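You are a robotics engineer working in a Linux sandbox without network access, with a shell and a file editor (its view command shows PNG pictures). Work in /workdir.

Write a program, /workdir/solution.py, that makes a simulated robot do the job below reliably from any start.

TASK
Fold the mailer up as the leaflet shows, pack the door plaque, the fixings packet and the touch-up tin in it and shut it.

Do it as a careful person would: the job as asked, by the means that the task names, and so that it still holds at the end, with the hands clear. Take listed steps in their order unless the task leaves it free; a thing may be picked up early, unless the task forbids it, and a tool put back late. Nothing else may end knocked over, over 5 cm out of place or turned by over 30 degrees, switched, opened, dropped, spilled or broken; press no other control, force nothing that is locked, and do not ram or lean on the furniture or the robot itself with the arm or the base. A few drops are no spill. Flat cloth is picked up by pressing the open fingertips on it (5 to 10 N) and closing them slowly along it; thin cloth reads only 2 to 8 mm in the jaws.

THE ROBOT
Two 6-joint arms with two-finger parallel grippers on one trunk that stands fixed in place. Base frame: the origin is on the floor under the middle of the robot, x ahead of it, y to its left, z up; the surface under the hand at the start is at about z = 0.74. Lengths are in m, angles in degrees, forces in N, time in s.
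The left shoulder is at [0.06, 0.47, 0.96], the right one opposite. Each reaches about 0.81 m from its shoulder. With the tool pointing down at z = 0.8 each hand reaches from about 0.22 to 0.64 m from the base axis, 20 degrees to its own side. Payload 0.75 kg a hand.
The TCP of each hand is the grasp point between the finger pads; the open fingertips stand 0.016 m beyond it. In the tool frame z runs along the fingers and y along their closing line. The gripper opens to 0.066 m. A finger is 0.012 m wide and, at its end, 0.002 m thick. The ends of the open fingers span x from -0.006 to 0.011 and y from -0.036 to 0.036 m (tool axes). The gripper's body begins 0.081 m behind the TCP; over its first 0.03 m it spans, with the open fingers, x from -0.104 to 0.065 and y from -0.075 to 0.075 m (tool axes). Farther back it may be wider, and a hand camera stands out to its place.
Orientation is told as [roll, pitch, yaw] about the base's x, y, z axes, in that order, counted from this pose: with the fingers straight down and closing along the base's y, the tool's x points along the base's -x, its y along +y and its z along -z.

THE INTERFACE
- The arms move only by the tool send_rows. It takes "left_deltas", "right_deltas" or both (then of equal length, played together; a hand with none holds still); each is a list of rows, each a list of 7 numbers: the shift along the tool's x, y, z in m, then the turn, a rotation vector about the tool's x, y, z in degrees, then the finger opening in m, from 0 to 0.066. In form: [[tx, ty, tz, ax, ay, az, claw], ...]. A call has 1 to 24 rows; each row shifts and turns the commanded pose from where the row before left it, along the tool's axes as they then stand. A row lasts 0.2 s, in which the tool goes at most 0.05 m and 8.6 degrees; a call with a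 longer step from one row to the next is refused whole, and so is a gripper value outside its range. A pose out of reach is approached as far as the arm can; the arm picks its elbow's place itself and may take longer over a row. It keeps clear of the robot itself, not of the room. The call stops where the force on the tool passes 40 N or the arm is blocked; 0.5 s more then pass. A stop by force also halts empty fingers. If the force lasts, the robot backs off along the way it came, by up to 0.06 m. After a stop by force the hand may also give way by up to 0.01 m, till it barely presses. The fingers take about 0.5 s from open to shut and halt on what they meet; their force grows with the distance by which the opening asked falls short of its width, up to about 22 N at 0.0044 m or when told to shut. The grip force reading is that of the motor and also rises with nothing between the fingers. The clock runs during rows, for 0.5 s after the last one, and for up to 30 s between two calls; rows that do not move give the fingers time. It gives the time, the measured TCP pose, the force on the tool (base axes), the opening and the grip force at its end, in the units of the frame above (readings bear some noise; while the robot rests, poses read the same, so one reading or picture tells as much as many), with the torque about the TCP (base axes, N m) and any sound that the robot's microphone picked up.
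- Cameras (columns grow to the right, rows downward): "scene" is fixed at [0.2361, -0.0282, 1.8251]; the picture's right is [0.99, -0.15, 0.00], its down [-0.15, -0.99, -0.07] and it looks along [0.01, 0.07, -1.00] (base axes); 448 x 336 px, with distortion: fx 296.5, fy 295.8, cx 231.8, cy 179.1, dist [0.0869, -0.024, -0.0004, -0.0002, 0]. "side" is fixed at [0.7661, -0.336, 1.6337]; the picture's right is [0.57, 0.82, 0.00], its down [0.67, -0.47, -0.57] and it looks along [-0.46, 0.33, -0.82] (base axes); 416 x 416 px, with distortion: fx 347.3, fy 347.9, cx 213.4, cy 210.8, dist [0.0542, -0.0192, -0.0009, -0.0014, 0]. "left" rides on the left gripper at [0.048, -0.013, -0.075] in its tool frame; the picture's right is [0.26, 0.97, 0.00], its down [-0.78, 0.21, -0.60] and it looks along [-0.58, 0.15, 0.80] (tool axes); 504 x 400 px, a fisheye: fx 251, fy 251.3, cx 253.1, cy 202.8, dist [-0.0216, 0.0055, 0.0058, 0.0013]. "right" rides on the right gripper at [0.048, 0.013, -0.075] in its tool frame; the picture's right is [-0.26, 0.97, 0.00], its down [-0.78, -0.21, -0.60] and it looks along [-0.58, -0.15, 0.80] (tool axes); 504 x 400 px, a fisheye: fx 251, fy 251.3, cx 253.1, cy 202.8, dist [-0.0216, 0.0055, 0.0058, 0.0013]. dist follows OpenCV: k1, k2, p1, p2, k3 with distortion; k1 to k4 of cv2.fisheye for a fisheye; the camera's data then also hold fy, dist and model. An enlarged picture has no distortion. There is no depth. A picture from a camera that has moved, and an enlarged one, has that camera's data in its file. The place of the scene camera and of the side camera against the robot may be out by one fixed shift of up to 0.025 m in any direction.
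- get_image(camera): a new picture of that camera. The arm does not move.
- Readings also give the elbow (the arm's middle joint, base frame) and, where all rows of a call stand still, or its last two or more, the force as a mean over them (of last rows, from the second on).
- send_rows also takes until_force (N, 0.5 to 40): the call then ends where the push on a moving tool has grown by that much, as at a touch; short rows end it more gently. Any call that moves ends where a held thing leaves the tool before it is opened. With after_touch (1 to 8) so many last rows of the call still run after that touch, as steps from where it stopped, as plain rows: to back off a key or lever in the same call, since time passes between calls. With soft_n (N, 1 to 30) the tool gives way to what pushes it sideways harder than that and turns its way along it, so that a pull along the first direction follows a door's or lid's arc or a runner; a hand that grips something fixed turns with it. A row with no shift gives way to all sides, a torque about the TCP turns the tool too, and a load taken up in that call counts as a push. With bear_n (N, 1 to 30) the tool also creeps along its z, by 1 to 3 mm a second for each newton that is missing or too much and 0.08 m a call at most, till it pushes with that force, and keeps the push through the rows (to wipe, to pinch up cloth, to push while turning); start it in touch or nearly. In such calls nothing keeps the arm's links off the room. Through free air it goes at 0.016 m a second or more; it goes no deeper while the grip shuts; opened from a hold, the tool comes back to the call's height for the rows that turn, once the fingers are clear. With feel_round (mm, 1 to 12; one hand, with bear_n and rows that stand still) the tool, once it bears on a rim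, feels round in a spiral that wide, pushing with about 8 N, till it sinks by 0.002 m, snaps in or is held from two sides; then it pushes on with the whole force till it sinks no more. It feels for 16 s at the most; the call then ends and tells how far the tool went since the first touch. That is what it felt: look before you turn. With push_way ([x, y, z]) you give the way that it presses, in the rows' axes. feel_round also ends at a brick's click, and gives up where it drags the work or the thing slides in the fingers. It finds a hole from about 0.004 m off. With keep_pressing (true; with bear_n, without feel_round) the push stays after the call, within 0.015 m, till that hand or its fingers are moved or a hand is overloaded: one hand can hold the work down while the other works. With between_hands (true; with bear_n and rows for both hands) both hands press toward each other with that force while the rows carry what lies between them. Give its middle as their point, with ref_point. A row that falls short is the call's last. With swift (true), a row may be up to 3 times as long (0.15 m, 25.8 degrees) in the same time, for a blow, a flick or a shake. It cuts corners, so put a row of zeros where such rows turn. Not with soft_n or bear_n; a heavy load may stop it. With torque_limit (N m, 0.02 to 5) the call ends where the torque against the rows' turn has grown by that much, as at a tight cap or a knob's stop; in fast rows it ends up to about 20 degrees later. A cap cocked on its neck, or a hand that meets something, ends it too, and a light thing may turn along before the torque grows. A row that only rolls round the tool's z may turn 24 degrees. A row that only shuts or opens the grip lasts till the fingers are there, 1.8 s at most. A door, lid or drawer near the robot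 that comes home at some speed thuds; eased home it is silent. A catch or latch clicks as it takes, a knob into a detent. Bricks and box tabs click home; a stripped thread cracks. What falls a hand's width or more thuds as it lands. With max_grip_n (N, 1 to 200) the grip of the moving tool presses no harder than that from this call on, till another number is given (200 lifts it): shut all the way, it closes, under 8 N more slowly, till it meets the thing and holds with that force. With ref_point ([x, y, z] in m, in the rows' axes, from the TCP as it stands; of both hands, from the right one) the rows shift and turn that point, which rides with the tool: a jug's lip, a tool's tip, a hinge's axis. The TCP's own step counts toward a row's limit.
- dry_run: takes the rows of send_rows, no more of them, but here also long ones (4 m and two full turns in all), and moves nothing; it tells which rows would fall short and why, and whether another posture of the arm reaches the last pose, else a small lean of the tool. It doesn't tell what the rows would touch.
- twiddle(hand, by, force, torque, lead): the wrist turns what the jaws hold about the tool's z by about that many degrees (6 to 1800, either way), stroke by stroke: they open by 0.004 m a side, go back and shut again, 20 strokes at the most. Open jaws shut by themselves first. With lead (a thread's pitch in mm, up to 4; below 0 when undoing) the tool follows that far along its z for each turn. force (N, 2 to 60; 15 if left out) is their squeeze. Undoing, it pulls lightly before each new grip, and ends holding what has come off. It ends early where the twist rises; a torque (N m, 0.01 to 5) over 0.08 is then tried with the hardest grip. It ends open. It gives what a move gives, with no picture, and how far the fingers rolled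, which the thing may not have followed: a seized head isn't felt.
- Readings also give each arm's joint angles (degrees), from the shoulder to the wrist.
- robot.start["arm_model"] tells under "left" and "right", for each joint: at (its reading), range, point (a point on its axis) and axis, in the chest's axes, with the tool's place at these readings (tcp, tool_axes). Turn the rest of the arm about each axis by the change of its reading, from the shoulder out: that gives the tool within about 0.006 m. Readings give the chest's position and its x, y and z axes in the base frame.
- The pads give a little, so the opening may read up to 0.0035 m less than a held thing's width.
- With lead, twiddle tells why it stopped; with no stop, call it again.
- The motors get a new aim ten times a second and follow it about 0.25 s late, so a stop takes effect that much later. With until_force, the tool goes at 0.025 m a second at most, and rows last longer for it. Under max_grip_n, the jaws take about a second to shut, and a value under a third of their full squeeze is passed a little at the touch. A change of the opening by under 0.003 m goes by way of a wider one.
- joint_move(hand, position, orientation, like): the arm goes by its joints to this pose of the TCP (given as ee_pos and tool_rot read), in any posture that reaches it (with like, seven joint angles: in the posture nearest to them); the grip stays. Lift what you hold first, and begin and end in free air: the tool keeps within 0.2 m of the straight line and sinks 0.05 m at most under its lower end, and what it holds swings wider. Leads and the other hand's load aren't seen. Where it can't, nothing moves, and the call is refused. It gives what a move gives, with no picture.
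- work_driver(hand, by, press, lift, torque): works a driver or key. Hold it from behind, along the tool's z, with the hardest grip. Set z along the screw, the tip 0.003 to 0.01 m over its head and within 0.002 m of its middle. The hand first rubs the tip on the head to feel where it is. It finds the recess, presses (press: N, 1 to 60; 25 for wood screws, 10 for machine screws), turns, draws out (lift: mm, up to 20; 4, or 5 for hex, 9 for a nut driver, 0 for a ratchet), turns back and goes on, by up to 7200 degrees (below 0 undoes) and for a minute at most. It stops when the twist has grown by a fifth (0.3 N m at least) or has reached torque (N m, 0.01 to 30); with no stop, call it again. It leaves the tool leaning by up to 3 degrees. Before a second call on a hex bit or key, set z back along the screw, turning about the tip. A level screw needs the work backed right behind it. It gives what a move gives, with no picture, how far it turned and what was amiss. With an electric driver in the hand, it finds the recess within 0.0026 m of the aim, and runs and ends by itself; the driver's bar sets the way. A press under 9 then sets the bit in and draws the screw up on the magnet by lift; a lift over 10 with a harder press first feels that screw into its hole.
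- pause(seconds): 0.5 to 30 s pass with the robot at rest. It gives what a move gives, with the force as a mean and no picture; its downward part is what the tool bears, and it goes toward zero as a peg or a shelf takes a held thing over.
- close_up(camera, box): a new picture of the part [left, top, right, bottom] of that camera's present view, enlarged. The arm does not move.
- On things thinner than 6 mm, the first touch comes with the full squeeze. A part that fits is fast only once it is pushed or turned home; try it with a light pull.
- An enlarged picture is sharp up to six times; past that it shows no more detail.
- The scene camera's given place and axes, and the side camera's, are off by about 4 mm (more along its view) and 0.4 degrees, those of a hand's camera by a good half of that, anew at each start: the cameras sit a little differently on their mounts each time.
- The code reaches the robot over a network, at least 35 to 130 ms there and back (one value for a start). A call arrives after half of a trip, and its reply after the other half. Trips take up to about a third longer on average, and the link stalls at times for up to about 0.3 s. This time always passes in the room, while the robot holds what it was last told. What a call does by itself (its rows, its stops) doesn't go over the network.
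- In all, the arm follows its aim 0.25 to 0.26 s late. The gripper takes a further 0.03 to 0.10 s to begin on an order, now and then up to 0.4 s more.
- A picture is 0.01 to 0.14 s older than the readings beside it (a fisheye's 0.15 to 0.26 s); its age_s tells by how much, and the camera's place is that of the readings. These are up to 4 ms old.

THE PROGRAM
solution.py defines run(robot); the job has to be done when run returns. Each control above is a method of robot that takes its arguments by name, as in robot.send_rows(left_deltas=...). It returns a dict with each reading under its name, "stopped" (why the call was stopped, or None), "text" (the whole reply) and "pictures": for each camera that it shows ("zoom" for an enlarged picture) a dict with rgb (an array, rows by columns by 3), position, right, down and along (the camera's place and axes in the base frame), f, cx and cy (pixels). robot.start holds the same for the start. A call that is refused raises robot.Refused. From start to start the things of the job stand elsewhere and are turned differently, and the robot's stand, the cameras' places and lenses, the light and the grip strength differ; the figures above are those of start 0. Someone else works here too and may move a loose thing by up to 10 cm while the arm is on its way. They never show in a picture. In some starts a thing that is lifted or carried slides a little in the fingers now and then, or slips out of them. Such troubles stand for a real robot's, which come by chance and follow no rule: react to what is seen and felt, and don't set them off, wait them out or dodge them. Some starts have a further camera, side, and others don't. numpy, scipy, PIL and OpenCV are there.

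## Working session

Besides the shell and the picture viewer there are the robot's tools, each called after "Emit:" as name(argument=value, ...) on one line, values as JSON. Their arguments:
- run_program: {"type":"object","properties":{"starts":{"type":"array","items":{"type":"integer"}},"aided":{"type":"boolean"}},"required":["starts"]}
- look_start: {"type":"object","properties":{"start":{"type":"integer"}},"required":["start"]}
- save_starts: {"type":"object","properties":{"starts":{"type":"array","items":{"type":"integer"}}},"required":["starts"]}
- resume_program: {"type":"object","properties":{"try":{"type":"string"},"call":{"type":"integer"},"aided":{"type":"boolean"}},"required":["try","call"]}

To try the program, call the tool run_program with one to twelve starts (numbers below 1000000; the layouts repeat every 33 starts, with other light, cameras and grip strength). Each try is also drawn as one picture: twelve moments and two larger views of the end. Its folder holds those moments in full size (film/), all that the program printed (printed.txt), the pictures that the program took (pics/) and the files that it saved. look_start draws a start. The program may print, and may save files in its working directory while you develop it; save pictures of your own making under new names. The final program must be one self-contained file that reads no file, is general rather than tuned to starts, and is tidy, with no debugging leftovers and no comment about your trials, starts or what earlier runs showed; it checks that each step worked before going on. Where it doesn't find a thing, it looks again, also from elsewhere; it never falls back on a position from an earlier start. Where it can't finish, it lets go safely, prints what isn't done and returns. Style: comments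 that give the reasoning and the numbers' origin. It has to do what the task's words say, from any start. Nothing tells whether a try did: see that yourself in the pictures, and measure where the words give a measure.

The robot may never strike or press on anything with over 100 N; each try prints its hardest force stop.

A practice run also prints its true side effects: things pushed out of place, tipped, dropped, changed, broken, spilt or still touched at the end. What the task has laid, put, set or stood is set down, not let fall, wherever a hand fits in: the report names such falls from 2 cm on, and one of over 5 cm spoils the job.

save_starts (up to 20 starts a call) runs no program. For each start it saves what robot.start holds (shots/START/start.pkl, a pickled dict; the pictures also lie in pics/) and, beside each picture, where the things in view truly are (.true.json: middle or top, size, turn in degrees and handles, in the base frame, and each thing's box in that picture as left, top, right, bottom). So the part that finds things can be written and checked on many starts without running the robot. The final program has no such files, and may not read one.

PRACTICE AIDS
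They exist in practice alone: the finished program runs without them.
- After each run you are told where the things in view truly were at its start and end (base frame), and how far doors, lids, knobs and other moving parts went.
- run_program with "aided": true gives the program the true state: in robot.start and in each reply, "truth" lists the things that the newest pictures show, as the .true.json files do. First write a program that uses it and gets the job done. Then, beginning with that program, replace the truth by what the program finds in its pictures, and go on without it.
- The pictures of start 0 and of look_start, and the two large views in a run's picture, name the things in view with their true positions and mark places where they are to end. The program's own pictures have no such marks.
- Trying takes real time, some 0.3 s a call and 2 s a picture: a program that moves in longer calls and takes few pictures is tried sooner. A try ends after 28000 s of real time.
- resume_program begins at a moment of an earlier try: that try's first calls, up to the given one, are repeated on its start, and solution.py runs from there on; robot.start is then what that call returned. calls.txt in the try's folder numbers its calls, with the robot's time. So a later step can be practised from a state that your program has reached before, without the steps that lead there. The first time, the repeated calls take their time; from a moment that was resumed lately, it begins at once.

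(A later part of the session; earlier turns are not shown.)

```bash
cd /workdir; ls; ls runs | tail -5; wc -l *.py; cat core.py
```

```text
__pycache__
cache
chk.py
core.py
dev.py
lib0.py
pics
runs
shots
solution.py
start0
tools
view
vis.py
vis2.py
021_start27
022_start27
023_start27
024_start27
025_start27
   65 chk.py
  257 core.py
   78 dev.py
   81 lib0.py
   23 solution.py
  110 vis.py
   58 vis2.py
  672 total
import numpy as np
import cv2
from scipy.optimize import least_squares
from scipy.spatial.transform import Rotation

HANDS = ("left", "right")
TABLE = 0.74
R_DOWN = np.diag([-1.0, 1.0, -1.0])
TIP = np.array([0.003, 0.0, 0.0163])
MAX_OPEN = 0.066
JOINTS = [0, 1, 3, 4, 5, 6]
LAG = np.radians([[-0.15, -1.85, -0.3, -0.1, -0.3, -0.3], [0.15, 0.25, 0.65, 0.3, 0.1, 0.1]])


def rot(v):
    return cv2.Rodrigues(np.asarray(v, float))[0]


def rotvec(R):
    return Rotation.from_matrix(R).as_rotvec()


def unit(v):
    v = np.asarray(v, float)
    return v / np.linalg.norm(v)


def frame(z, y):
    z = unit(z)
    y = unit(np.asarray(y, float) - z * np.dot(y, z))
    return np.stack([np.cross(y, z), y, z], 1)


def project(c, P):
    P = np.atleast_2d(P) - c["position"]
    x, y, z = P @ c["right"], P @ c["down"], P @ c["along"]
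    if c.get("model") == "fisheye":
        r = np.hypot(x, y) + 1e-12
        th = np.minimum(np.arctan2(r, z), 1.5)
        k = c["dist"]
        d = th * (1 + k[0] * th**2 + k[1] * th**4 + k[2] * th**6 + k[3] * th**8)
        u, v = d * x / r, d * y / r
    else:
        z = np.maximum(z, 1e-3)
        u, v = x / z, y / z
        if c.get("model") == "radial":
            k1, k2, p1, p2, k3 = c["dist"]
            r2 = np.minimum(u * u + v * v, 1.5)
            s = 1 + k1 * r2 + k2 * r2**2 + k3 * r2**3
            u, v = (u * s + 2 * p1 * u * v + p2 * (r2 + 2 * u * u),
                    v * s + p1 * (r2 + 2 * v * v) + 2 * p2 * u * v)
    return np.stack([c["f"] * u + c["cx"], c.get("fy", c["f"]) * v + c["cy"]], 1)


def carried(c, R, t):
    """The camera after the rigid motion x -> R x + t."""
    d = dict(c, position=R @ c["position"] + t)
    for k in ("right", "down", "along"):
        d[k] = R @ c[k]
    return d


def nudged(c, x, about):
    R = rot(x[:3])
    return carried(c, R, about - R @ about + x[3:])


class Arm:
    """th: 6 joint offsets, 3 base shift, 2 base tilt, 6 camera mount"""
    PRIOR = np.r_[[0.03, 0.02, 0.02, 0.07, 0.07, 0.05], [0.01] * 3, [0.002] * 2, [0.003] * 3, [0.0025] * 3]

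    def __init__(self, name, start):
        m = start["arm_model"][name]
        self.name = name
        chest, axes = np.array(start["chest position"]), np.array(start["chest axes"]).T
        self.at = np.radians(m["at"])[JOINTS]
        self.limits = np.radians(m["range"])[JOINTS]
        self.axes = [axes @ unit(m["axis"][j]) for j in JOINTS]
        self.points = [chest + axes @ m["point"][j] for j in JOINTS]
        self.tcp = chest + axes @ m["tcp"]
        self.tool = Rotation.from_matrix(axes @ np.array(m["tool_axes"]).T).as_matrix()
        self.th = np.zeros(17)
        self.read(start)
        self.aim = self.pose_read
        self.goal_q = self.q.copy()
        self.side = np.zeros(6)
        self.lag = LAG.copy()
        self.grip = min(self.opening, MAX_OPEN)

    def fk(self, q):
        R, t, A, O = np.eye(3), np.zeros(3), [], []
        for a, o, d in zip(self.axes, self.points, q - self.at):
            a, o = R @ a, R @ o + t
            Q = rot(a * d)
            R, t = Q @ R, Q @ (t - o) + o
            A.append(a)
            O.append(o)
        p = R @ self.tcp + t
        return p, R @ self.tool, np.vstack([np.transpose(A), np.cross(A, p - np.array(O)).T])

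    def true(self, q, th=None):
        th = self.th if th is None else th
        p, R, J = self.fk(q + th[:6])
        Q = rot([th[9], th[10], 0])
        return self.points[1] + Q @ (p - self.points[1]) + th[6:9], Q @ R, J

    def ik(self, p, R, q, model=None):
        for _ in range(40):
            p1, R1, J = (model or self.true)(q)
            e = np.r_[rotvec(R @ R1.T), p - p1]
            if np.abs(e).max() < 1e-5:
                return q
            dq = np.linalg.solve(J.T @ J + 1e-6 * np.eye(6), J.T @ e)
            q = q + dq * min(1, 0.3 / np.abs(dq).max())
        return None

    def read(self, r):
        n = self.name
        R = Rotation.from_euler("xyz", r[n + "_tool_rot"], degrees=True).as_matrix() @ R_DOWN
        self.pose_read = (np.array(r[n + "_ee_pos"]), R)
        q = np.radians(r[n + "_joint angles"])[JOINTS]
        fine = self.ik(*self.pose_read, q, self.fk)
        self.q = fine if fine is not None and np.abs(fine - q).max() < 0.01 else q
        self.opening = r[n + "_opening"]
        self.force = np.array(r[n + "_wrist_force"])

    @property
    def pose(self):
        return self.true(self.q)[:2]

    @property
    def goal(self):
        return self.true(self.goal_q)[:2]

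    def in_tool(self, c):
        p, R = self.pose_read
        return carried(c, R.T, -R.T @ p)

    def camera(self, c_tool, q=None, th=None):
        th = self.th if th is None else th
        p, R, _ = self.true(self.q if q is None else q, th)
        return carried(nudged(c_tool, th[11:], c_tool["position"]), R, p)

    def row(self, q, grip):
        self.side = np.clip(self.side + (q - self.goal_q) / np.radians(0.15), -1, 1)
        self.goal_q, self.grip = q, grip
        lag = self.lag[0] + (self.lag[1] - self.lag[0]) * (self.side + 1) / 2
        lag[1] *= np.hypot(*(self.aim[0] - self.points[1])[:2]) / 0.5
        p, R, _ = self.fk(q + lag)
        p0, R0 = self.aim
        self.aim = (p, R)
        return [*map(float, R0.T @ (p - p0)), *map(float, np.degrees(rotvec(R0.T @ R))), float(grip)]

    def learn(self, joints, gain):
        for j in np.flatnonzero(joints & (np.abs(self.side) > 0.99)):
            k = int(self.side[j] > 0)
            self.lag[k, j] += gain * np.clip(self.goal_q[j] - self.q[j], -0.015, 0.015)
        self.lag = np.clip(self.lag, LAG - 0.025, LAG + 0.025)
        self.lag[1] = np.maximum(self.lag[1], self.lag[0] + 0.4 * (LAG[1] - LAG[0]))

    def resync(self):
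        self.aim = self.pose_read
        self.goal_q = self.q.copy()
        self.side[:] = 0


class Trouble(Exception):
    pass


class Body:
    def __init__(self, robot):
        self.robot = robot
        self.reply = robot.start
        self.arm = {h: Arm(h, robot.start) for h in HANDS}
        self.sounds = []

    def take(self, r):
        self.reply = r
        for a in self.arm.values():
            a.read(r)
        return r

    def jump(self, hand, p, R):
        a = self.arm[hand]
        q = a.ik(np.asarray(p, float), R, a.goal_q)
        p, R, _ = a.fk(q)
        rpy = Rotation.from_matrix(R @ R_DOWN).as_euler("xyz", degrees=True)
        like = np.insert(np.degrees(q), 2, 0)
        self.take(self.robot.joint_move(hand=hand, position=p.tolist(), orientation=rpy.tolist(), like=like.tolist()))
        a.aim, a.goal_q = (p, R), q
        a.side[:] = 0

    def move(self, step=0.025, turn=6.5, **ways):
        """ways: hand -> list of (p, R, opening); the hands pass their n-th waypoints together."""
        opts = {k: ways.pop(k) for k in list(ways) if k not in HANDS}
        ways = {h: w for h, w in ways.items() if w}
        state = {h: (*self.arm[h].goal, self.arm[h].grip, self.arm[h].goal_q) for h in ways}
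        plan = {h: [] for h in ways}
        for i in range(max(map(len, ways.values()))):
            legs, n = {}, 1
            for h, w in ways.items():
                p, R, g, _ = state[h]
                p2, R2, g2 = w[i] if i < len(w) and w[i] is not None else (p, R, g)
                legs[h] = (p2 - p, rotvec(R.T @ R2), g if g2 is None else g2)
                n = max(n, np.linalg.norm(legs[h][0]) / step, np.degrees(np.linalg.norm(legs[h][1])) / turn)
            n = int(np.ceil(n - 1e-3))
            for h, (dp, dr, g) in legs.items():
                p, R, _, q = state[h]
                a = self.arm[h]
                for k in range(1, n + 1):
                    q = a.ik(p + dp * k / n, R @ rot(dr * k / n), q)
                    if q is None or np.any(q < a.limits[:, 0]) or np.any(q > a.limits[:, 1]):
                        raise Trouble(f"the {h} hand cannot reach {np.round(p + dp * k / n, 3)} {q if q is None else np.degrees(q).round()}")
                    plan[h].append((q, g))
                state[h] = (p + dp, R @ rot(dr), g, q)
        total = len(next(iter(plan.values())))
        for k in range(0, total, 24):
            if not self.send({h: plan[h][k:k + 24] for h in plan}, **opts):
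                return False
        return True

    def send(self, plan, free=False, **opts):
        before = {h: self.arm[h].q for h in plan}
        rows = {h + "_deltas": [self.arm[h].row(q, g) for q, g in plan[h]] for h in plan}
        r = self.take(self.robot.send_rows(**rows, **opts))
        extra = [l for l in r["text"].split("\n") if not l.startswith(("time", "left_", "right_", "chest", "stops so far")) and "joints allow" not in l]
        stopped = r["stopped"] or "out of reach" in r["text"]
        if extra:
            print("   >>", r["time"], extra)
        if stopped:
            for a in self.arm.values():
                a.resync()
        elif free:
            for h in plan:
                a = self.arm[h]
                last = plan[h][-1][0] - (plan[h][-2][0] if len(plan[h]) > 1 else before[h])
                a.learn((np.abs(a.q - before[h]) > np.radians(0.3)) & (np.abs(last) > np.radians(0.1)), 0.4)
        return not stopped

    def error(self, hand):
        a = self.arm[hand]
        return a.pose[0] - a.goal[0]

    def settle(self, *hands, tol=0.0008, tries=4):
        for _ in range(tries):
            todo = [h for h in hands if np.linalg.norm(self.error(h)) > tol]
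            if not todo:
                return True
            for h in todo:
                a = self.arm[h]
                e = a.goal_q - a.q
                off = np.abs(e) > np.radians([0.05, 0.05, 0.08, 0.15, 0.12, 0.3])
                a.learn(off & (e * a.side > 0), 0.9)
                a.side = np.where(off, np.sign(e), a.side)
            self.send({h: [(self.arm[h].goal_q, self.arm[h].grip)] * 2 for h in todo})
        return False
```

```bash
cd /workdir; cat vis.py vis2.py dev.py
```

```text
import numpy as np, cv2
from scipy.spatial.transform import Rotation as Rot
from lib0 import project
def rot(v): return cv2.Rodrigues(np.asarray(v,float))[0]
T=1.5
def _panels():
    P={}
    def sym(h): return h+[(-x,y) for x,y in h[::-1]]
    notch=[(11*np.cos(a),-118.7+11*np.sin(a)) for a in np.radians([90,67,45,22,0])]
    # name: parent, pivot, axis, outline
    P['floor']=(None,None,None,sym([(93.3,-54),(93.3,54)]))
    P['front']=('floor',(0,-54),(-1,0),sym(notch[1:]+[(89.9,-118.7),(89.9,-54)]))
    P['back']=('floor',(0,54),(1,0),sym([(89.9,54),(89.9,118.9)]))
    P['lid']=('back',(0,118.9),(1,0),sym([(82,118.9),(82,223.6)]))
    P['tuck']=('lid',(0,223.6),(1,0),sym([(77,223.6)]+[(55+22*np.cos(a),260+22*np.sin(a)) for a in np.radians([0,22,45,67,90])]))
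    ear=[(89.9,57.2),(135.5,57.2),(139,61),(139,100.4),(114.5,114.7),(89.9,116)]
    for s,n in((1,'R'),(-1,'L')):
        def add(name,parent,x,poly): P[name+n]=(parent,(s*x,0),(0,-s),[(s*a,b) for a,b in poly])
        add('outer','floor',93.3,[(93.3,-54),(98,-55),(158.3,-55),(158.3,55),(98,55),(93.3,54)])
        add('top','outer'+n,158.3,[(158.3,-50.5),(165.2,-50.5),(165.2,50.5),(158.3,50.5)])
        h=[(165.2,-50),(226.8,-48),(226.8,-39),(230.2,-36.5),(230.2,-20),(226.8,-17.5)]
        add('inner','top'+n,165.2,h+[(a,-b) for a,b in h[::-1]])
        add('earB','back',89.9,ear); add('earF','front',89.9,[(a,-b) for a,b in ear])
        add('wing','lid',82,[(82,122),(90,122.3),(96.5,124.8),(109.3,132.6),(118.6,141),(128.3,152.5),(137.3,165.4),(137.3,196.5),(82,217)])
    out={}
    for k,(pa,pv,ax,poly) in P.items():
        poly=np.array(poly,float)
        if cv2.contourArea(poly.astype(np.float32),True)<0: poly=poly[::-1]
        out[k]=dict(parent=pa,poly=poly,pivot=None if pv is None else np.array([*pv,0.]),axis=None if ax is None else np.array([*ax,0.]))
    return out
PANELS=_panels()
def _samples(step=5):
    for k,p in PANELS.items():
        pts=[];tan=[];free=[]
        for a,b in zip(p['poly'],np.roll(p['poly'],-1,0)):
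            L=np.linalg.norm(b-a); t=(b-a)/L; n=np.array([t[1],-t[0]]); m=max(1,int(L/step))
            if L<4: continue
            for i in range(m):
                q=a+t*L*(i+.5)/m
                pts.append([*q,0]); tan.append([*t,0])
                free.append(not any(cv2.pointPolygonTest(o['poly'].astype(np.float32),tuple(map(float,q+.6*n)),False)>0 for j,o in PANELS.items() if j!=k))
        if k=='floor':
            for sx in(1,-1):
                for sy in(1,-1):
                    for d in(-7.5,-2.5,2.5,7.5):
                        for e in(1,-1): pts.append([sx*86.4+e*2.5,sy*28.2+d,0]); tan.append([0,-e,0]); free.append(True)
                    for e in(1,-1): pts.append([sx*86.4,sy*28.2+e*11.4,0]); tan.append([e,0,0]); free.append(True)
        p['pts'],p['tan'],p['free']=np.array(pts),np.array(tan),np.array(free)
_samples()
def fold(ang):
    """4x4 placement of each panel in the box frame (mm) for hinge angles in degrees"""
    F={}
    for k,p in PANELS.items():
        M=np.eye(4)
        if p['parent']:
            R=rot(p['axis']*np.radians(ang.get(k,0))); M[:3,:3]=R; M[:3,3]=p['pivot']-R@p['pivot']; M=F[p['parent']]@M
        F[k]=M
    return F
FLAT=np.vstack([p['pts'][p['free']] for p in PANELS.values()])+[0,0,T]
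FLATN=np.cross(np.vstack([p['tan'][p['free']] for p in PANELS.values()]),[0,0,1])
def sample(img,uv):
    uv=np.asarray(uv,np.float32); sh=uv.shape[:-1]; uv=uv.reshape(-1,2); n=len(uv)
    pad=(-n)%1000; uv=np.vstack([uv,np.zeros((pad,2),np.float32)]).reshape(-1,1000,2)
    return cv2.remap(img,uv,None,cv2.INTER_LINEAR,borderMode=cv2.BORDER_CONSTANT,borderValue=float('nan')).reshape(-1)[:n].reshape(sh)
def classes(rgb):
    """+1 card, -1 coloured background, 0 dark"""
    f=cv2.GaussianBlur(rgb.astype(np.float32),(0,0),1)+4; lo=f.min(2); 
    top=np.percentile(lo,97); white=np.median(f[lo>.85*top],0)
    g=f/white; sat=1-g.min(2)/g.max(2)
    S=np.zeros(lo.shape,np.float32); S[(sat>.25)&(g.max(2)>.2)]=-1; S[(sat<.18)&(g.min(2)>.55)]=1
    return S,g
def moved(c,w,t,about):
    R=rot(w); d=dict(c)
    for k in('right','down','along'): d[k]=R@c[k]
    d['position']=about+R@(c['position']-about)+t
    return d
def fit_cam(c,o,Rb,about,coarse=True):
    """true camera pose from the flat blank; turn about `about` and shift"""
    S,g=classes(c['rgb']); W=lambda P:o+P@Rb.T/1000
    x=np.zeros(6)
    if coarse:
        Sb=cv2.GaussianBlur(S,(0,0),2); Pi,Po=W(FLAT[::3]-6*FLATN[::3]),W(FLAT[::3]+6*FLATN[::3]); PP=np.vstack([Pi,Po]); sg=np.r_[np.ones(len(Pi)),-np.ones(len(Po))]
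        G=np.radians(np.arange(-8,8.1,2)); best=-1e9
        for w in np.stack(np.meshgrid(G,G,G),-1).reshape(-1,3):
            s=np.nansum(sample(Sb,project(moved(c,w,0,about),PP))*sg)
            if s>best: best,x[:3]=s,w
    I=np.ascontiguousarray(cv2.GaussianBlur(g.min(2),(0,0),.7)).astype(np.float32)
    P=W(FLAT); N=FLATN@Rb.T; sig=np.array([.1,.1,.1,.02,.02,.02])
    for r in(16,12,8,6,4,3,3):
        cc=moved(c,x[:3],x[3:],about); uv=project(cc,P); t=project(cc,P+np.cross([0,0,1],N)*.001)-uv
        n=np.stack([t[:,1],-t[:,0]],1); n/=np.linalg.norm(n,axis=1,keepdims=True); n*=np.sign(np.sum(n*(project(cc,P+N*.001)-uv),1))[:,None]
        d=np.arange(-r-2,r+2.1,.5); pr=sample(I,uv[:,None]+d[None,:,None]*n[:,None])
        gr=(pr[:,:-4]-pr[:,4:])*(pr[:,:-4]>.55); gr=np.nan_to_num(gr); dd=d[2:-2]
        j=np.argmax(gr*np.exp(-.5*(dd/r)**2)*(np.abs(dd)<=r),1); j=np.clip(j,1,len(dd)-2); i=np.arange(len(j))
        a,b_,e=gr[i,j-1],gr[i,j],gr[i,j+1]; off=dd[j]+.5*np.clip(.5*(a-e)/np.minimum(a-2*b_+e,-1e-6),-1,1)
        ok=(b_>.15)&np.isfinite(pr).all(1)&((P-cc['position'])@cc['along']>0)
        if ok.sum()<12: return None
        tg=uv+off[:,None]*n
        for it in range(4):
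            f=lambda x:np.sum((project(moved(c,x[:3],x[3:],about),P[ok])-tg[ok])*n[ok],1)
            r0=f(x); J=np.stack([(f(x+1e-5*e)-r0)/1e-5 for e in np.eye(6)],1); w=1/(1+(r0/max(.6,r/6))**2)**2
            H=J.T@(J*w[:,None])+np.diag(1/sig**2); x=x-np.linalg.solve(H,J.T@(w*r0)+x/sig**2)
    return dict(x=x,n=int((np.abs(r0)<1).sum()),rms=float(np.sqrt(np.sum(w*r0**2)/w.sum())),cov=np.linalg.inv(H),cam=moved(c,x[:3],x[3:],about),res=r0,ok=ok)
def draw(c,o,Rb,ang={},sc=1,col=(255,0,0)):
    im=cv2.resize(c['rgb'],None,fx=sc,fy=sc,interpolation=cv2.INTER_CUBIC); F=fold(ang)
    for k,p in PANELS.items():
        P=(p['pts']+[0,0,T])@F[k][:3,:3].T+F[k][:3,3]
        for u in (project(c,o+P@Rb.T/1000)+.5)*sc-.5:
            if np.all(np.abs(u)<5000): cv2.circle(im,tuple(np.round(u).astype(int).tolist()),1,col,-1)
    return im
from core import *
from vis import PANELS, fold, FLAT, FLATN, sample, classes, T, draw

def finger_edges(gap):
    P, along = [], []
    for s in (1, -1):
        a, b = np.array([7.74, 0, 16.3]), np.array([-1.69, 0, 16.3])
        for p, q, ts in ((a, b, np.linspace(.2, .8, 6)), (b, np.array([-17.95, 4.27, -30]), np.linspace(.06, .8, 10)),
                         (np.array([14.47, 14.4, -15]), a + [0, 2.14, 0], np.linspace(.2, .92, 10))):
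            P += [((p + (q - p) * t) / 1000 + [0, gap / 2, 0]) * [1, s, 1] for t in ts]
            along += [unit(q - p) * [s, 1, s]] * len(ts)
    return np.array(P), np.array(along)

def gauss_newton(f, x, prior, scale, rounds=3):
    for _ in range(rounds):
        r = f(x)
        J = np.stack([(f(x + 1e-5 * e) - r) / 1e-5 for e in np.eye(len(x))], 1)
        w = 1 / (1 + (r / scale) ** 2) ** 2
        H = J.T @ (J * w[:, None])
        x = x - np.linalg.solve(H + np.diag(prior ** -2.), J.T @ (w * r) + x / prior ** 2)
    return x, r, H

def fit_mount(c, gap):
    I = cv2.GaussianBlur(np.minimum(c["rgb"][..., 0], 150).astype(np.float32), (0, 0), .6)
    P, along = finger_edges(gap)
    x = np.zeros(6)
    for r in (20, 12, 8, 5, 3, 2, 2):
        cc = nudged(c, x, c["position"])
        uv = project(cc, P)
        t = project(cc, P + along * 1e-4) - uv
        n = t[:, ::-1] * [-1, 1] / np.linalg.norm(t, axis=1, keepdims=True)
        d = np.arange(-r - 1.5, r + 1.6, .25)
        prof = sample(I, uv[:, None] + d[:, None] * n[:, None])
        rise = prof[:, 12:] - prof[:, :-12]
        target, ok = uv + d[6:-6][rise.argmax(1)][:, None] * n, rise.max(1) > 15
        x, res, H = gauss_newton(lambda x: np.sum((project(nudged(c, x, c["position"]), P) - target) * n, 1)[ok],
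                                 x, 3 * Arm.PRIOR[11:], max(.5, r / 5))
    return x, H, np.sum(np.abs(res) < .7) / len(P)

def cam_axes(c):
    return np.stack([c["right"], c["down"], c["along"]], 1)

def sqrt_info(H, floor):
    C = np.linalg.inv(H + np.eye(len(H))) + np.diag(floor ** 2)
    return np.linalg.cholesky(np.linalg.inv(C)).T

def fit_arm(arm, views, mount, box_o, box_R):
    """views: (q, camera in tool axes, fitted camera in the world, point it was fitted about, information)"""
    def residuals(th):
        out = [th / Arm.PRIOR, mount[1] @ (th[11:] - mount[0])]
        for q, c_tool, seen, about, W in views:
            c = arm.camera(c_tool, q, th)
            Q = cam_axes(seen) @ cam_axes(c).T
            r = W @ np.r_[rotvec(Q), seen["position"] - about - Q @ (c["position"] - about)]
            out.append(r / (1 + r @ r / 25) ** .4)
        return np.concatenate(out)
    s = least_squares(residuals, arm.th, x_scale=Arm.PRIOR)
    return s.x, np.linalg.norm(s.fun[23:].reshape(-1, 6), axis=1)
import sys,time,pickle,os
from core import *
from vis2 import *
from vis import fit_cam
from lib0 import truth, zoom
np.set_printoptions(precision=2,suppress=True,linewidth=200)
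SHORT={'front wall':'front','back wall':'back','lid':'lid','tuck flap':'tuck'}
for s,n in(('left','L'),('right','R')):
    for a,b in(('outer wall','outer'),('wall top','top'),('inner wall','inner'),('back ear','earB'),('front ear','earF'),('lid wing','wing')): SHORT[f'{s} {a}']=b+n
def tang(r): return {SHORT[n[7:]]:t['now'] for n,t in truth(r).items() if 'now' in t}
class Box:
    def __init__(s,x,y,yaw): s.set(x,y,yaw)
    def set(s,x,y,yaw): s.o=np.array([x,y,TABLE]); s.yaw=yaw; s.R=rot([0,0,yaw])
    def p(s,*v): return s.o+s.R@np.array(v,float)/1000
    def inv(s,p): return s.R.T@(p-s.o)*1000
    def pose(s,tip,z,y,g=0,finger=0):
        R=s.R@frame(z,y); return (s.p(*tip)-R@(TIP+[0,finger*g/2,0]),R,g)
    def tip(s,a,finger=0):
        p,R=a.pose; return s.inv(p+R@(TIP+[0,finger*a.opening/2,0])).round(1)
def tbox(r):
    m=truth(r)['mailer']; return Box(*m['centre'][:2],np.radians(m['yaw']))
def tilt(deg,az):
    """tool axis leaning so that the hand lies toward azimuth az (box frame)"""
    a,z=np.radians(deg),np.radians(az); return np.array([-np.sin(a)*np.cos(z),-np.sin(a)*np.sin(z),-np.cos(a)])
def calibrate(B,box):
    views={h:[] for h in HANDS}; pics={h:[] for h in HANDS}
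    for (x,y,z,lean,az,yaw) in((150,40,170,0,0,0),(150,110,120,15,0,-35),(190,60,90,35,0,-85),(130,-10,130,25,-40,-60),(120,150,110,20,60,10),(130,60,80,15,0,30)):
        W={}
        for h,s in(('left',-1),('right',1)):
            zz=tilt(lean,az)*[s,1,1]; yy=np.array([-np.cos(np.radians(yaw)),s*np.sin(np.radians(yaw)),0])
            W[h]=[box.pose((s*x,y,z),zz,yy,MAX_OPEN),None]
        B.move(free=True,**W)
        for h in HANDS:
            a=B.arm[h]; ct=a.in_tool(B.robot.get_image(camera=h)['pictures'][h]); pics[h].append(ct)
            c=a.camera(ct); p=a.pose[0]; f=fit_cam(c,box.p(0,0,T),box.R,p)
            if f and f['n']>80: views[h].append((a.q.copy(),ct,f['cam'],p,sqrt_info(np.linalg.inv(f['cov'])/.5**2,np.r_[[.002]*3,[.0005]*3])))
    for h in HANDS:
        a=B.arm[h]; c=dict(pics[h][0],rgb=np.max([p['rgb'] for p in pics[h]],0)); x,H,q=fit_mount(c,a.opening)
        a.th,r=fit_arm(a,views[h],(x,sqrt_info(H/.4**2,np.r_[[.0005]*3,[.0003]*3])),box.o,box.R)
        print(h,'mount q',q,'res',r,'th',np.degrees(a.th[:6]),a.th[6:9]*1e3,np.degrees(a.th[9:14]),a.th[14:]*1e3)
    return views
def begin(robot):
    B=Body(robot); box=tbox(robot.start)
    B.move(free=True,step=.04,**{h:[(np.array([.33,s*.25,1.0]),R_DOWN,None)] for h,s in(('left',1),('right',-1))})
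    key='/workdir/cache/th_%d.pkl'%int(1e4*abs(robot.start['left_ee_pos'][0])+1e7*abs(robot.start['right_ee_pos'][1]))
    if os.path.exists(key):
        for h,th in pickle.load(open(key,'rb')).items(): B.arm[h].th=th
    else:
        calibrate(B,box); pickle.dump({h:B.arm[h].th for h in HANDS},open(key.split('/')[-1],'wb'))
    return B,box
def rep(B,box,tag='',f=(0,0)):
    r=B.reply; m=truth(r).get('mailer'); L,R=B.arm['left'],B.arm['right']
    mm='' if not m else f"M{box.inv(np.array(m['centre'])).round(0)} {m['yaw']} t{m['tilt']}"
    print(tag,r['time'],'L',box.tip(L,f[0]),(box.R.T@L.force).round(0),'R',box.tip(R,f[1]),(box.R.T@R.force).round(0),mm,' '.join(f'{k}={v:.0f}' for k,v in sorted(tang(r).items()) if abs(v)>.9))
def arc(H,u,th,r,t=0):
    """point of a flap with hinge point H, flat direction u (box frame): th degrees up, r along it, t off its mid-plane (inner side +)"""
    a=np.radians(th); u=np.array([*u,0.]); z=np.array([0,0,1.])
    return np.array([*H,1.5])+r*(u*np.cos(a)+z*np.sin(a))+t*(z*np.cos(a)-u*np.sin(a))
SG={'left':-1,'right':1}
def mir(v,s): return np.array(v,float)*[s,1,1]
def drag(B,box,to,X=125,dz=-6):
    P=lambda b,z:{h:[b.pose((s*X,0,z),mir(tilt(15,-20),s),[-1,0,0])] for h,s in SG.items()}
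    B.move(**P(box,60),free=True); B.move(**P(box,12),free=True); B.move(**P(box,dz),step=.005); rep(B,box,'press')
    n=int(max(np.linalg.norm(to.o-box.o),abs(to.yaw-box.yaw)*.125)/.008)+1
    W=[P(Box(*(box.o+(to.o-box.o)*t)[:2],box.yaw+(to.yaw-box.yaw)*t),dz) for t in np.arange(1,n+1)/n]
    B.move(**{h:[w[h][0] for w in W] for h in SG}); rep(B,to,'dragged')
    B.move(**P(to,12),step=.006); rep(B,to,'up'); B.move(**P(to,60),free=True)
    return tbox(B.reply)
LOG=[]
_take=Body.take
def take(s,r):
    _take(s,r)
    for h,a in s.arm.items():
        qc=a.ik(*a.aim,a.q,a.fk); J=a.fk(a.q)[2]
        if qc is not None: LOG.append((h,r['time'],a.q.copy(),qc,a.goal_q.copy(),a.side.copy(),J.T@np.r_[r[h+'_torque'],r[h+'_wrist_force']]))
    pickle.dump(LOG,open('log.pkl','wb'))
    return r
Body.take=take
```

```bash
cd /workdir; cat chk.py; cat solution.py; ls tools cache view start0/pics
```

```text
"""offline reach / clearance checks"""
from dev import *
from scipy.spatial import cKDTree
def boxpts(x,y,z,d=5):
    g=[np.linspace(a,b,max(2,int((b-a)/d)+1)) for a,b in(x,y,z)]
    P=np.stack(np.meshgrid(*g),-1).reshape(-1,3)
    on=np.any([(P[:,i]==g[i][0])|(P[:,i]==g[i][-1]) for i in range(3)],0); return P[on]
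def finger():
    P=[]
    for h in np.r_[0:30:2,30:85:4]:
        w=np.interp(h,[0,46,60,85],[4.7,19.5,27,27]); cx=np.interp(h,[0,46],[3,1.5])
        yi=np.interp(h,[0,60,85],[0,6,6]); yo=np.interp(h,[0,47,55,85],[2.1,24,25.5,25.5]); wo=np.interp(h,[0,31,60,85],[4.7,12,20,20])
        for t in np.linspace(-1,1,7): P+=[[cx+t*w,yi,16.3-h],[cx+t*wo,yo,16.3-h]]
        for s in(1,-1):
            for t in(.33,.66): P.append([cx+s*(w+(wo-w)*t),yi+(yo-yi)*t,16.3-h])
    return np.array(P)
FING=finger()
def BODY(h):
    s=-1 if h=='left' else 1
    return np.vstack([boxpts((-20,20),(-73,73),(-105,-72),7),boxpts((42,65),(s*13-14,s*13+14),(-95,-64),7),boxpts((20,55),(-10,10),(-120,-95),9),
      boxpts((-104,-55),(-23,23),(-135,-84),8),boxpts((-60,-20),(-20,20),(-150,-110),9),boxpts((-30,30),(-38,38),(-200,-105),10)])
BODYS={h:BODY(h) for h in HANDS}
def handpts(h,p,R,g):
    F=FING+[0,g*500,0]; return p+np.vstack([F,F*[1,-1,1],BODYS[h]])@R.T/1000
TIPMASK=np.r_[FING[:,2]>12,FING[:,2]>12,np.zeros(len(BODYS['left']),bool)]
def paneldist(P,ang):
    """P in box frame mm -> {panel: signed clearance of each point}"""
    out={}
    for k,M in fold(ang).items():
        Q=(P-[0,0,1.5]-M[:3,3])@M[:3,:3]; poly=PANELS[k]['poly']; a=poly; b=np.roll(poly,-1,0); e=b-a
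        d=Q[:,None,:2]-a; t=np.clip((d*e).sum(2)/(e*e).sum(1),0,1); dist=np.linalg.norm(d-t[...,None]*e,axis=2).min(1)
        cr=((a[:,1]>Q[:,None,1])!=(b[:,1]>Q[:,None,1]))&(Q[:,None,0]<e[:,0]*(Q[:,None,1]-a[:,1])/np.where(e[:,1]==0,1e-9,e[:,1])+a[:,0])
        ins=cr.sum(1)%2==1; dz=np.abs(Q[:,2])-1.5
        out[k]=np.where(ins,dz,np.hypot(dist,np.maximum(dz,0)))
    return out
START=pickle.load(open('/workdir/shots/27/start.pkl','rb'))
ARMS={h:Arm(h,START) for h in HANDS}
def check(box,ang,tag='',near=8,q0=None,**poses):
    s=f'{tag:10s}'; P={}
    for h,(p,R,g) in poses.items():
        a=ARMS[h]; q=a.q
        p0,R0,_=a.fk(q); dr=rotvec(R0.T@R)
        for t in np.linspace(0,1,8)[1:]:
            if q is not None: q=a.ik(p0+(p-p0)*t,R0@rot(dr*t),q)
        s+=f' {h[0].upper()}:'+('NOIK' if q is None else str(np.degrees(q).round().astype(int).tolist()).replace(' ','')+('LIM' if np.any(q<a.limits[:,0]+.05)|np.any(q>a.limits[:,1]-.05) else ''))
        W=handpts(h,p,R,g); P[h]=(W-box.o)@box.R*1000
        s+=f' lowbody{P[h][2*len(FING):,2].min():.0f}'
        for k,d in paneldist(P[h],ang).items():
            m=d[~TIPMASK].min()
            if m<near and not (k=='floor' and m>3): s+=f' {k}={m:.0f}'
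    if len(P)==2: s+=f' | hands {cKDTree(P["left"]).query(P["right"])[0].min():.0f}'
    print(s); return P
def picture(scenes,out='/workdir/view/a.png',sc=.9):
    rows=[]
    for P,ang in scenes:
        ims=[]
        for u,v,o in(((1,0,0),(0,1,0),(270,290)),((1,0,0),(0,0,1),(270,400)),((0,1,0),(0,0,1),(240,400))):
            im=np.full((int(440*sc),int(540*sc),3),255,np.uint8); pr=lambda Q:(np.stack([Q@u+o[0],o[1]-Q@v],1)*sc).astype(int)
            for h,c in(('left',(200,120,0)),('right',(0,120,230))):
                for x,y in pr(P[h]) if h in P else []: cv2.circle(im,(int(x),int(y)),1,c,-1)
            for k,M in fold(ang).items():
                Q=np.c_[PANELS[k]['poly'],np.zeros(len(PANELS[k]['poly']))]@M[:3,:3].T+M[:3,3]+[0,0,1.5]; cv2.polylines(im,[pr(Q).astype(np.int32)],True,(0,0,0),1,cv2.LINE_AA)
            ims.append(im)
        rows.append(np.hstack(ims))
    cv2.imwrite(out,np.vstack(rows))
import sys; sys.path.insert(0,'/workdir')
from dev import *
def run(robot):
    B,box=begin(robot); sd=robot.start['pictures']['side']; f=(1,0)
    H=lambda h:box.pose((0,0,h),tilt(20,-20),[-1,0,0])
    L=lambda p,l=30:box.pose(p,tilt(l,180),[-1,0,0],.06,1)
    def st(tag):
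        m=truth(B.reply).get('mailer',{}); a=tang(B.reply); print(tag,box.tip(B.arm['left'],1),[a.get(k) for k in('outerL','topL','innerL','outerR','back','lid')],m.get('centre'),m.get('tilt'),m.get('foot_top_z'))
    B.move(right=[H(60),H(30)],left=[L((-235,0,60)),L((-235,0,30))],free=True); robot.get_image(camera='scene'); robot.get_image(camera='side')
    B.move(right=[H(10)],left=[L((-233,0,8))],free=True); B.move(right=[H(-8)],left=[L((-232,0,-1))],step=.004)
    B.move(left=[L((-220,0,0))],step=.004); st('in')
    A=lambda t,r:L(arc((-163,0),(-1,0),t,r))
    for t in(10,20,30,40,50):
        B.move(left=[A(u,57) for u in(t-7,t-4,t)]); st(t)
    B.move(left=[A(50,75)],step=.005); st('off')
    B.take(robot.pause(seconds=10)); st('wait')
    B.move(left=[L((-232,0,40),40),L((-232,0,14),40)],right=[H(20),H(80)]); st('low')
    B.move(left=[L((-205,0,14),40)],step=.005); st('under')
    for z in(20,30,40,50,60,70):
        B.move(left=[L((-205+(z-14)*.3,0,z),40)],step=.005); st(z)
    zoom(robot,'side',sd,box.p(-50,0,20),130)
    B.move(left=[L((-205,0,14),40)],step=.005); st('down')
    B.move(left=[L((-232,0,14),40)],step=.005); st('out')
cache:
th_2649998.pkl

start0/pics:
000_left.json
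000_left.png
000_right.json
000_right.png
000_scene.json
000_scene.png
000_side.json
000_side.png

tools:
calfit.py
errmodel.py
errmodel2.py
fingerfit.py
geo.py
mont.py
rect.py
stiff.py
summ.py

view:
a.png
scenes0.png
scenes1.png
scenes2.png
```

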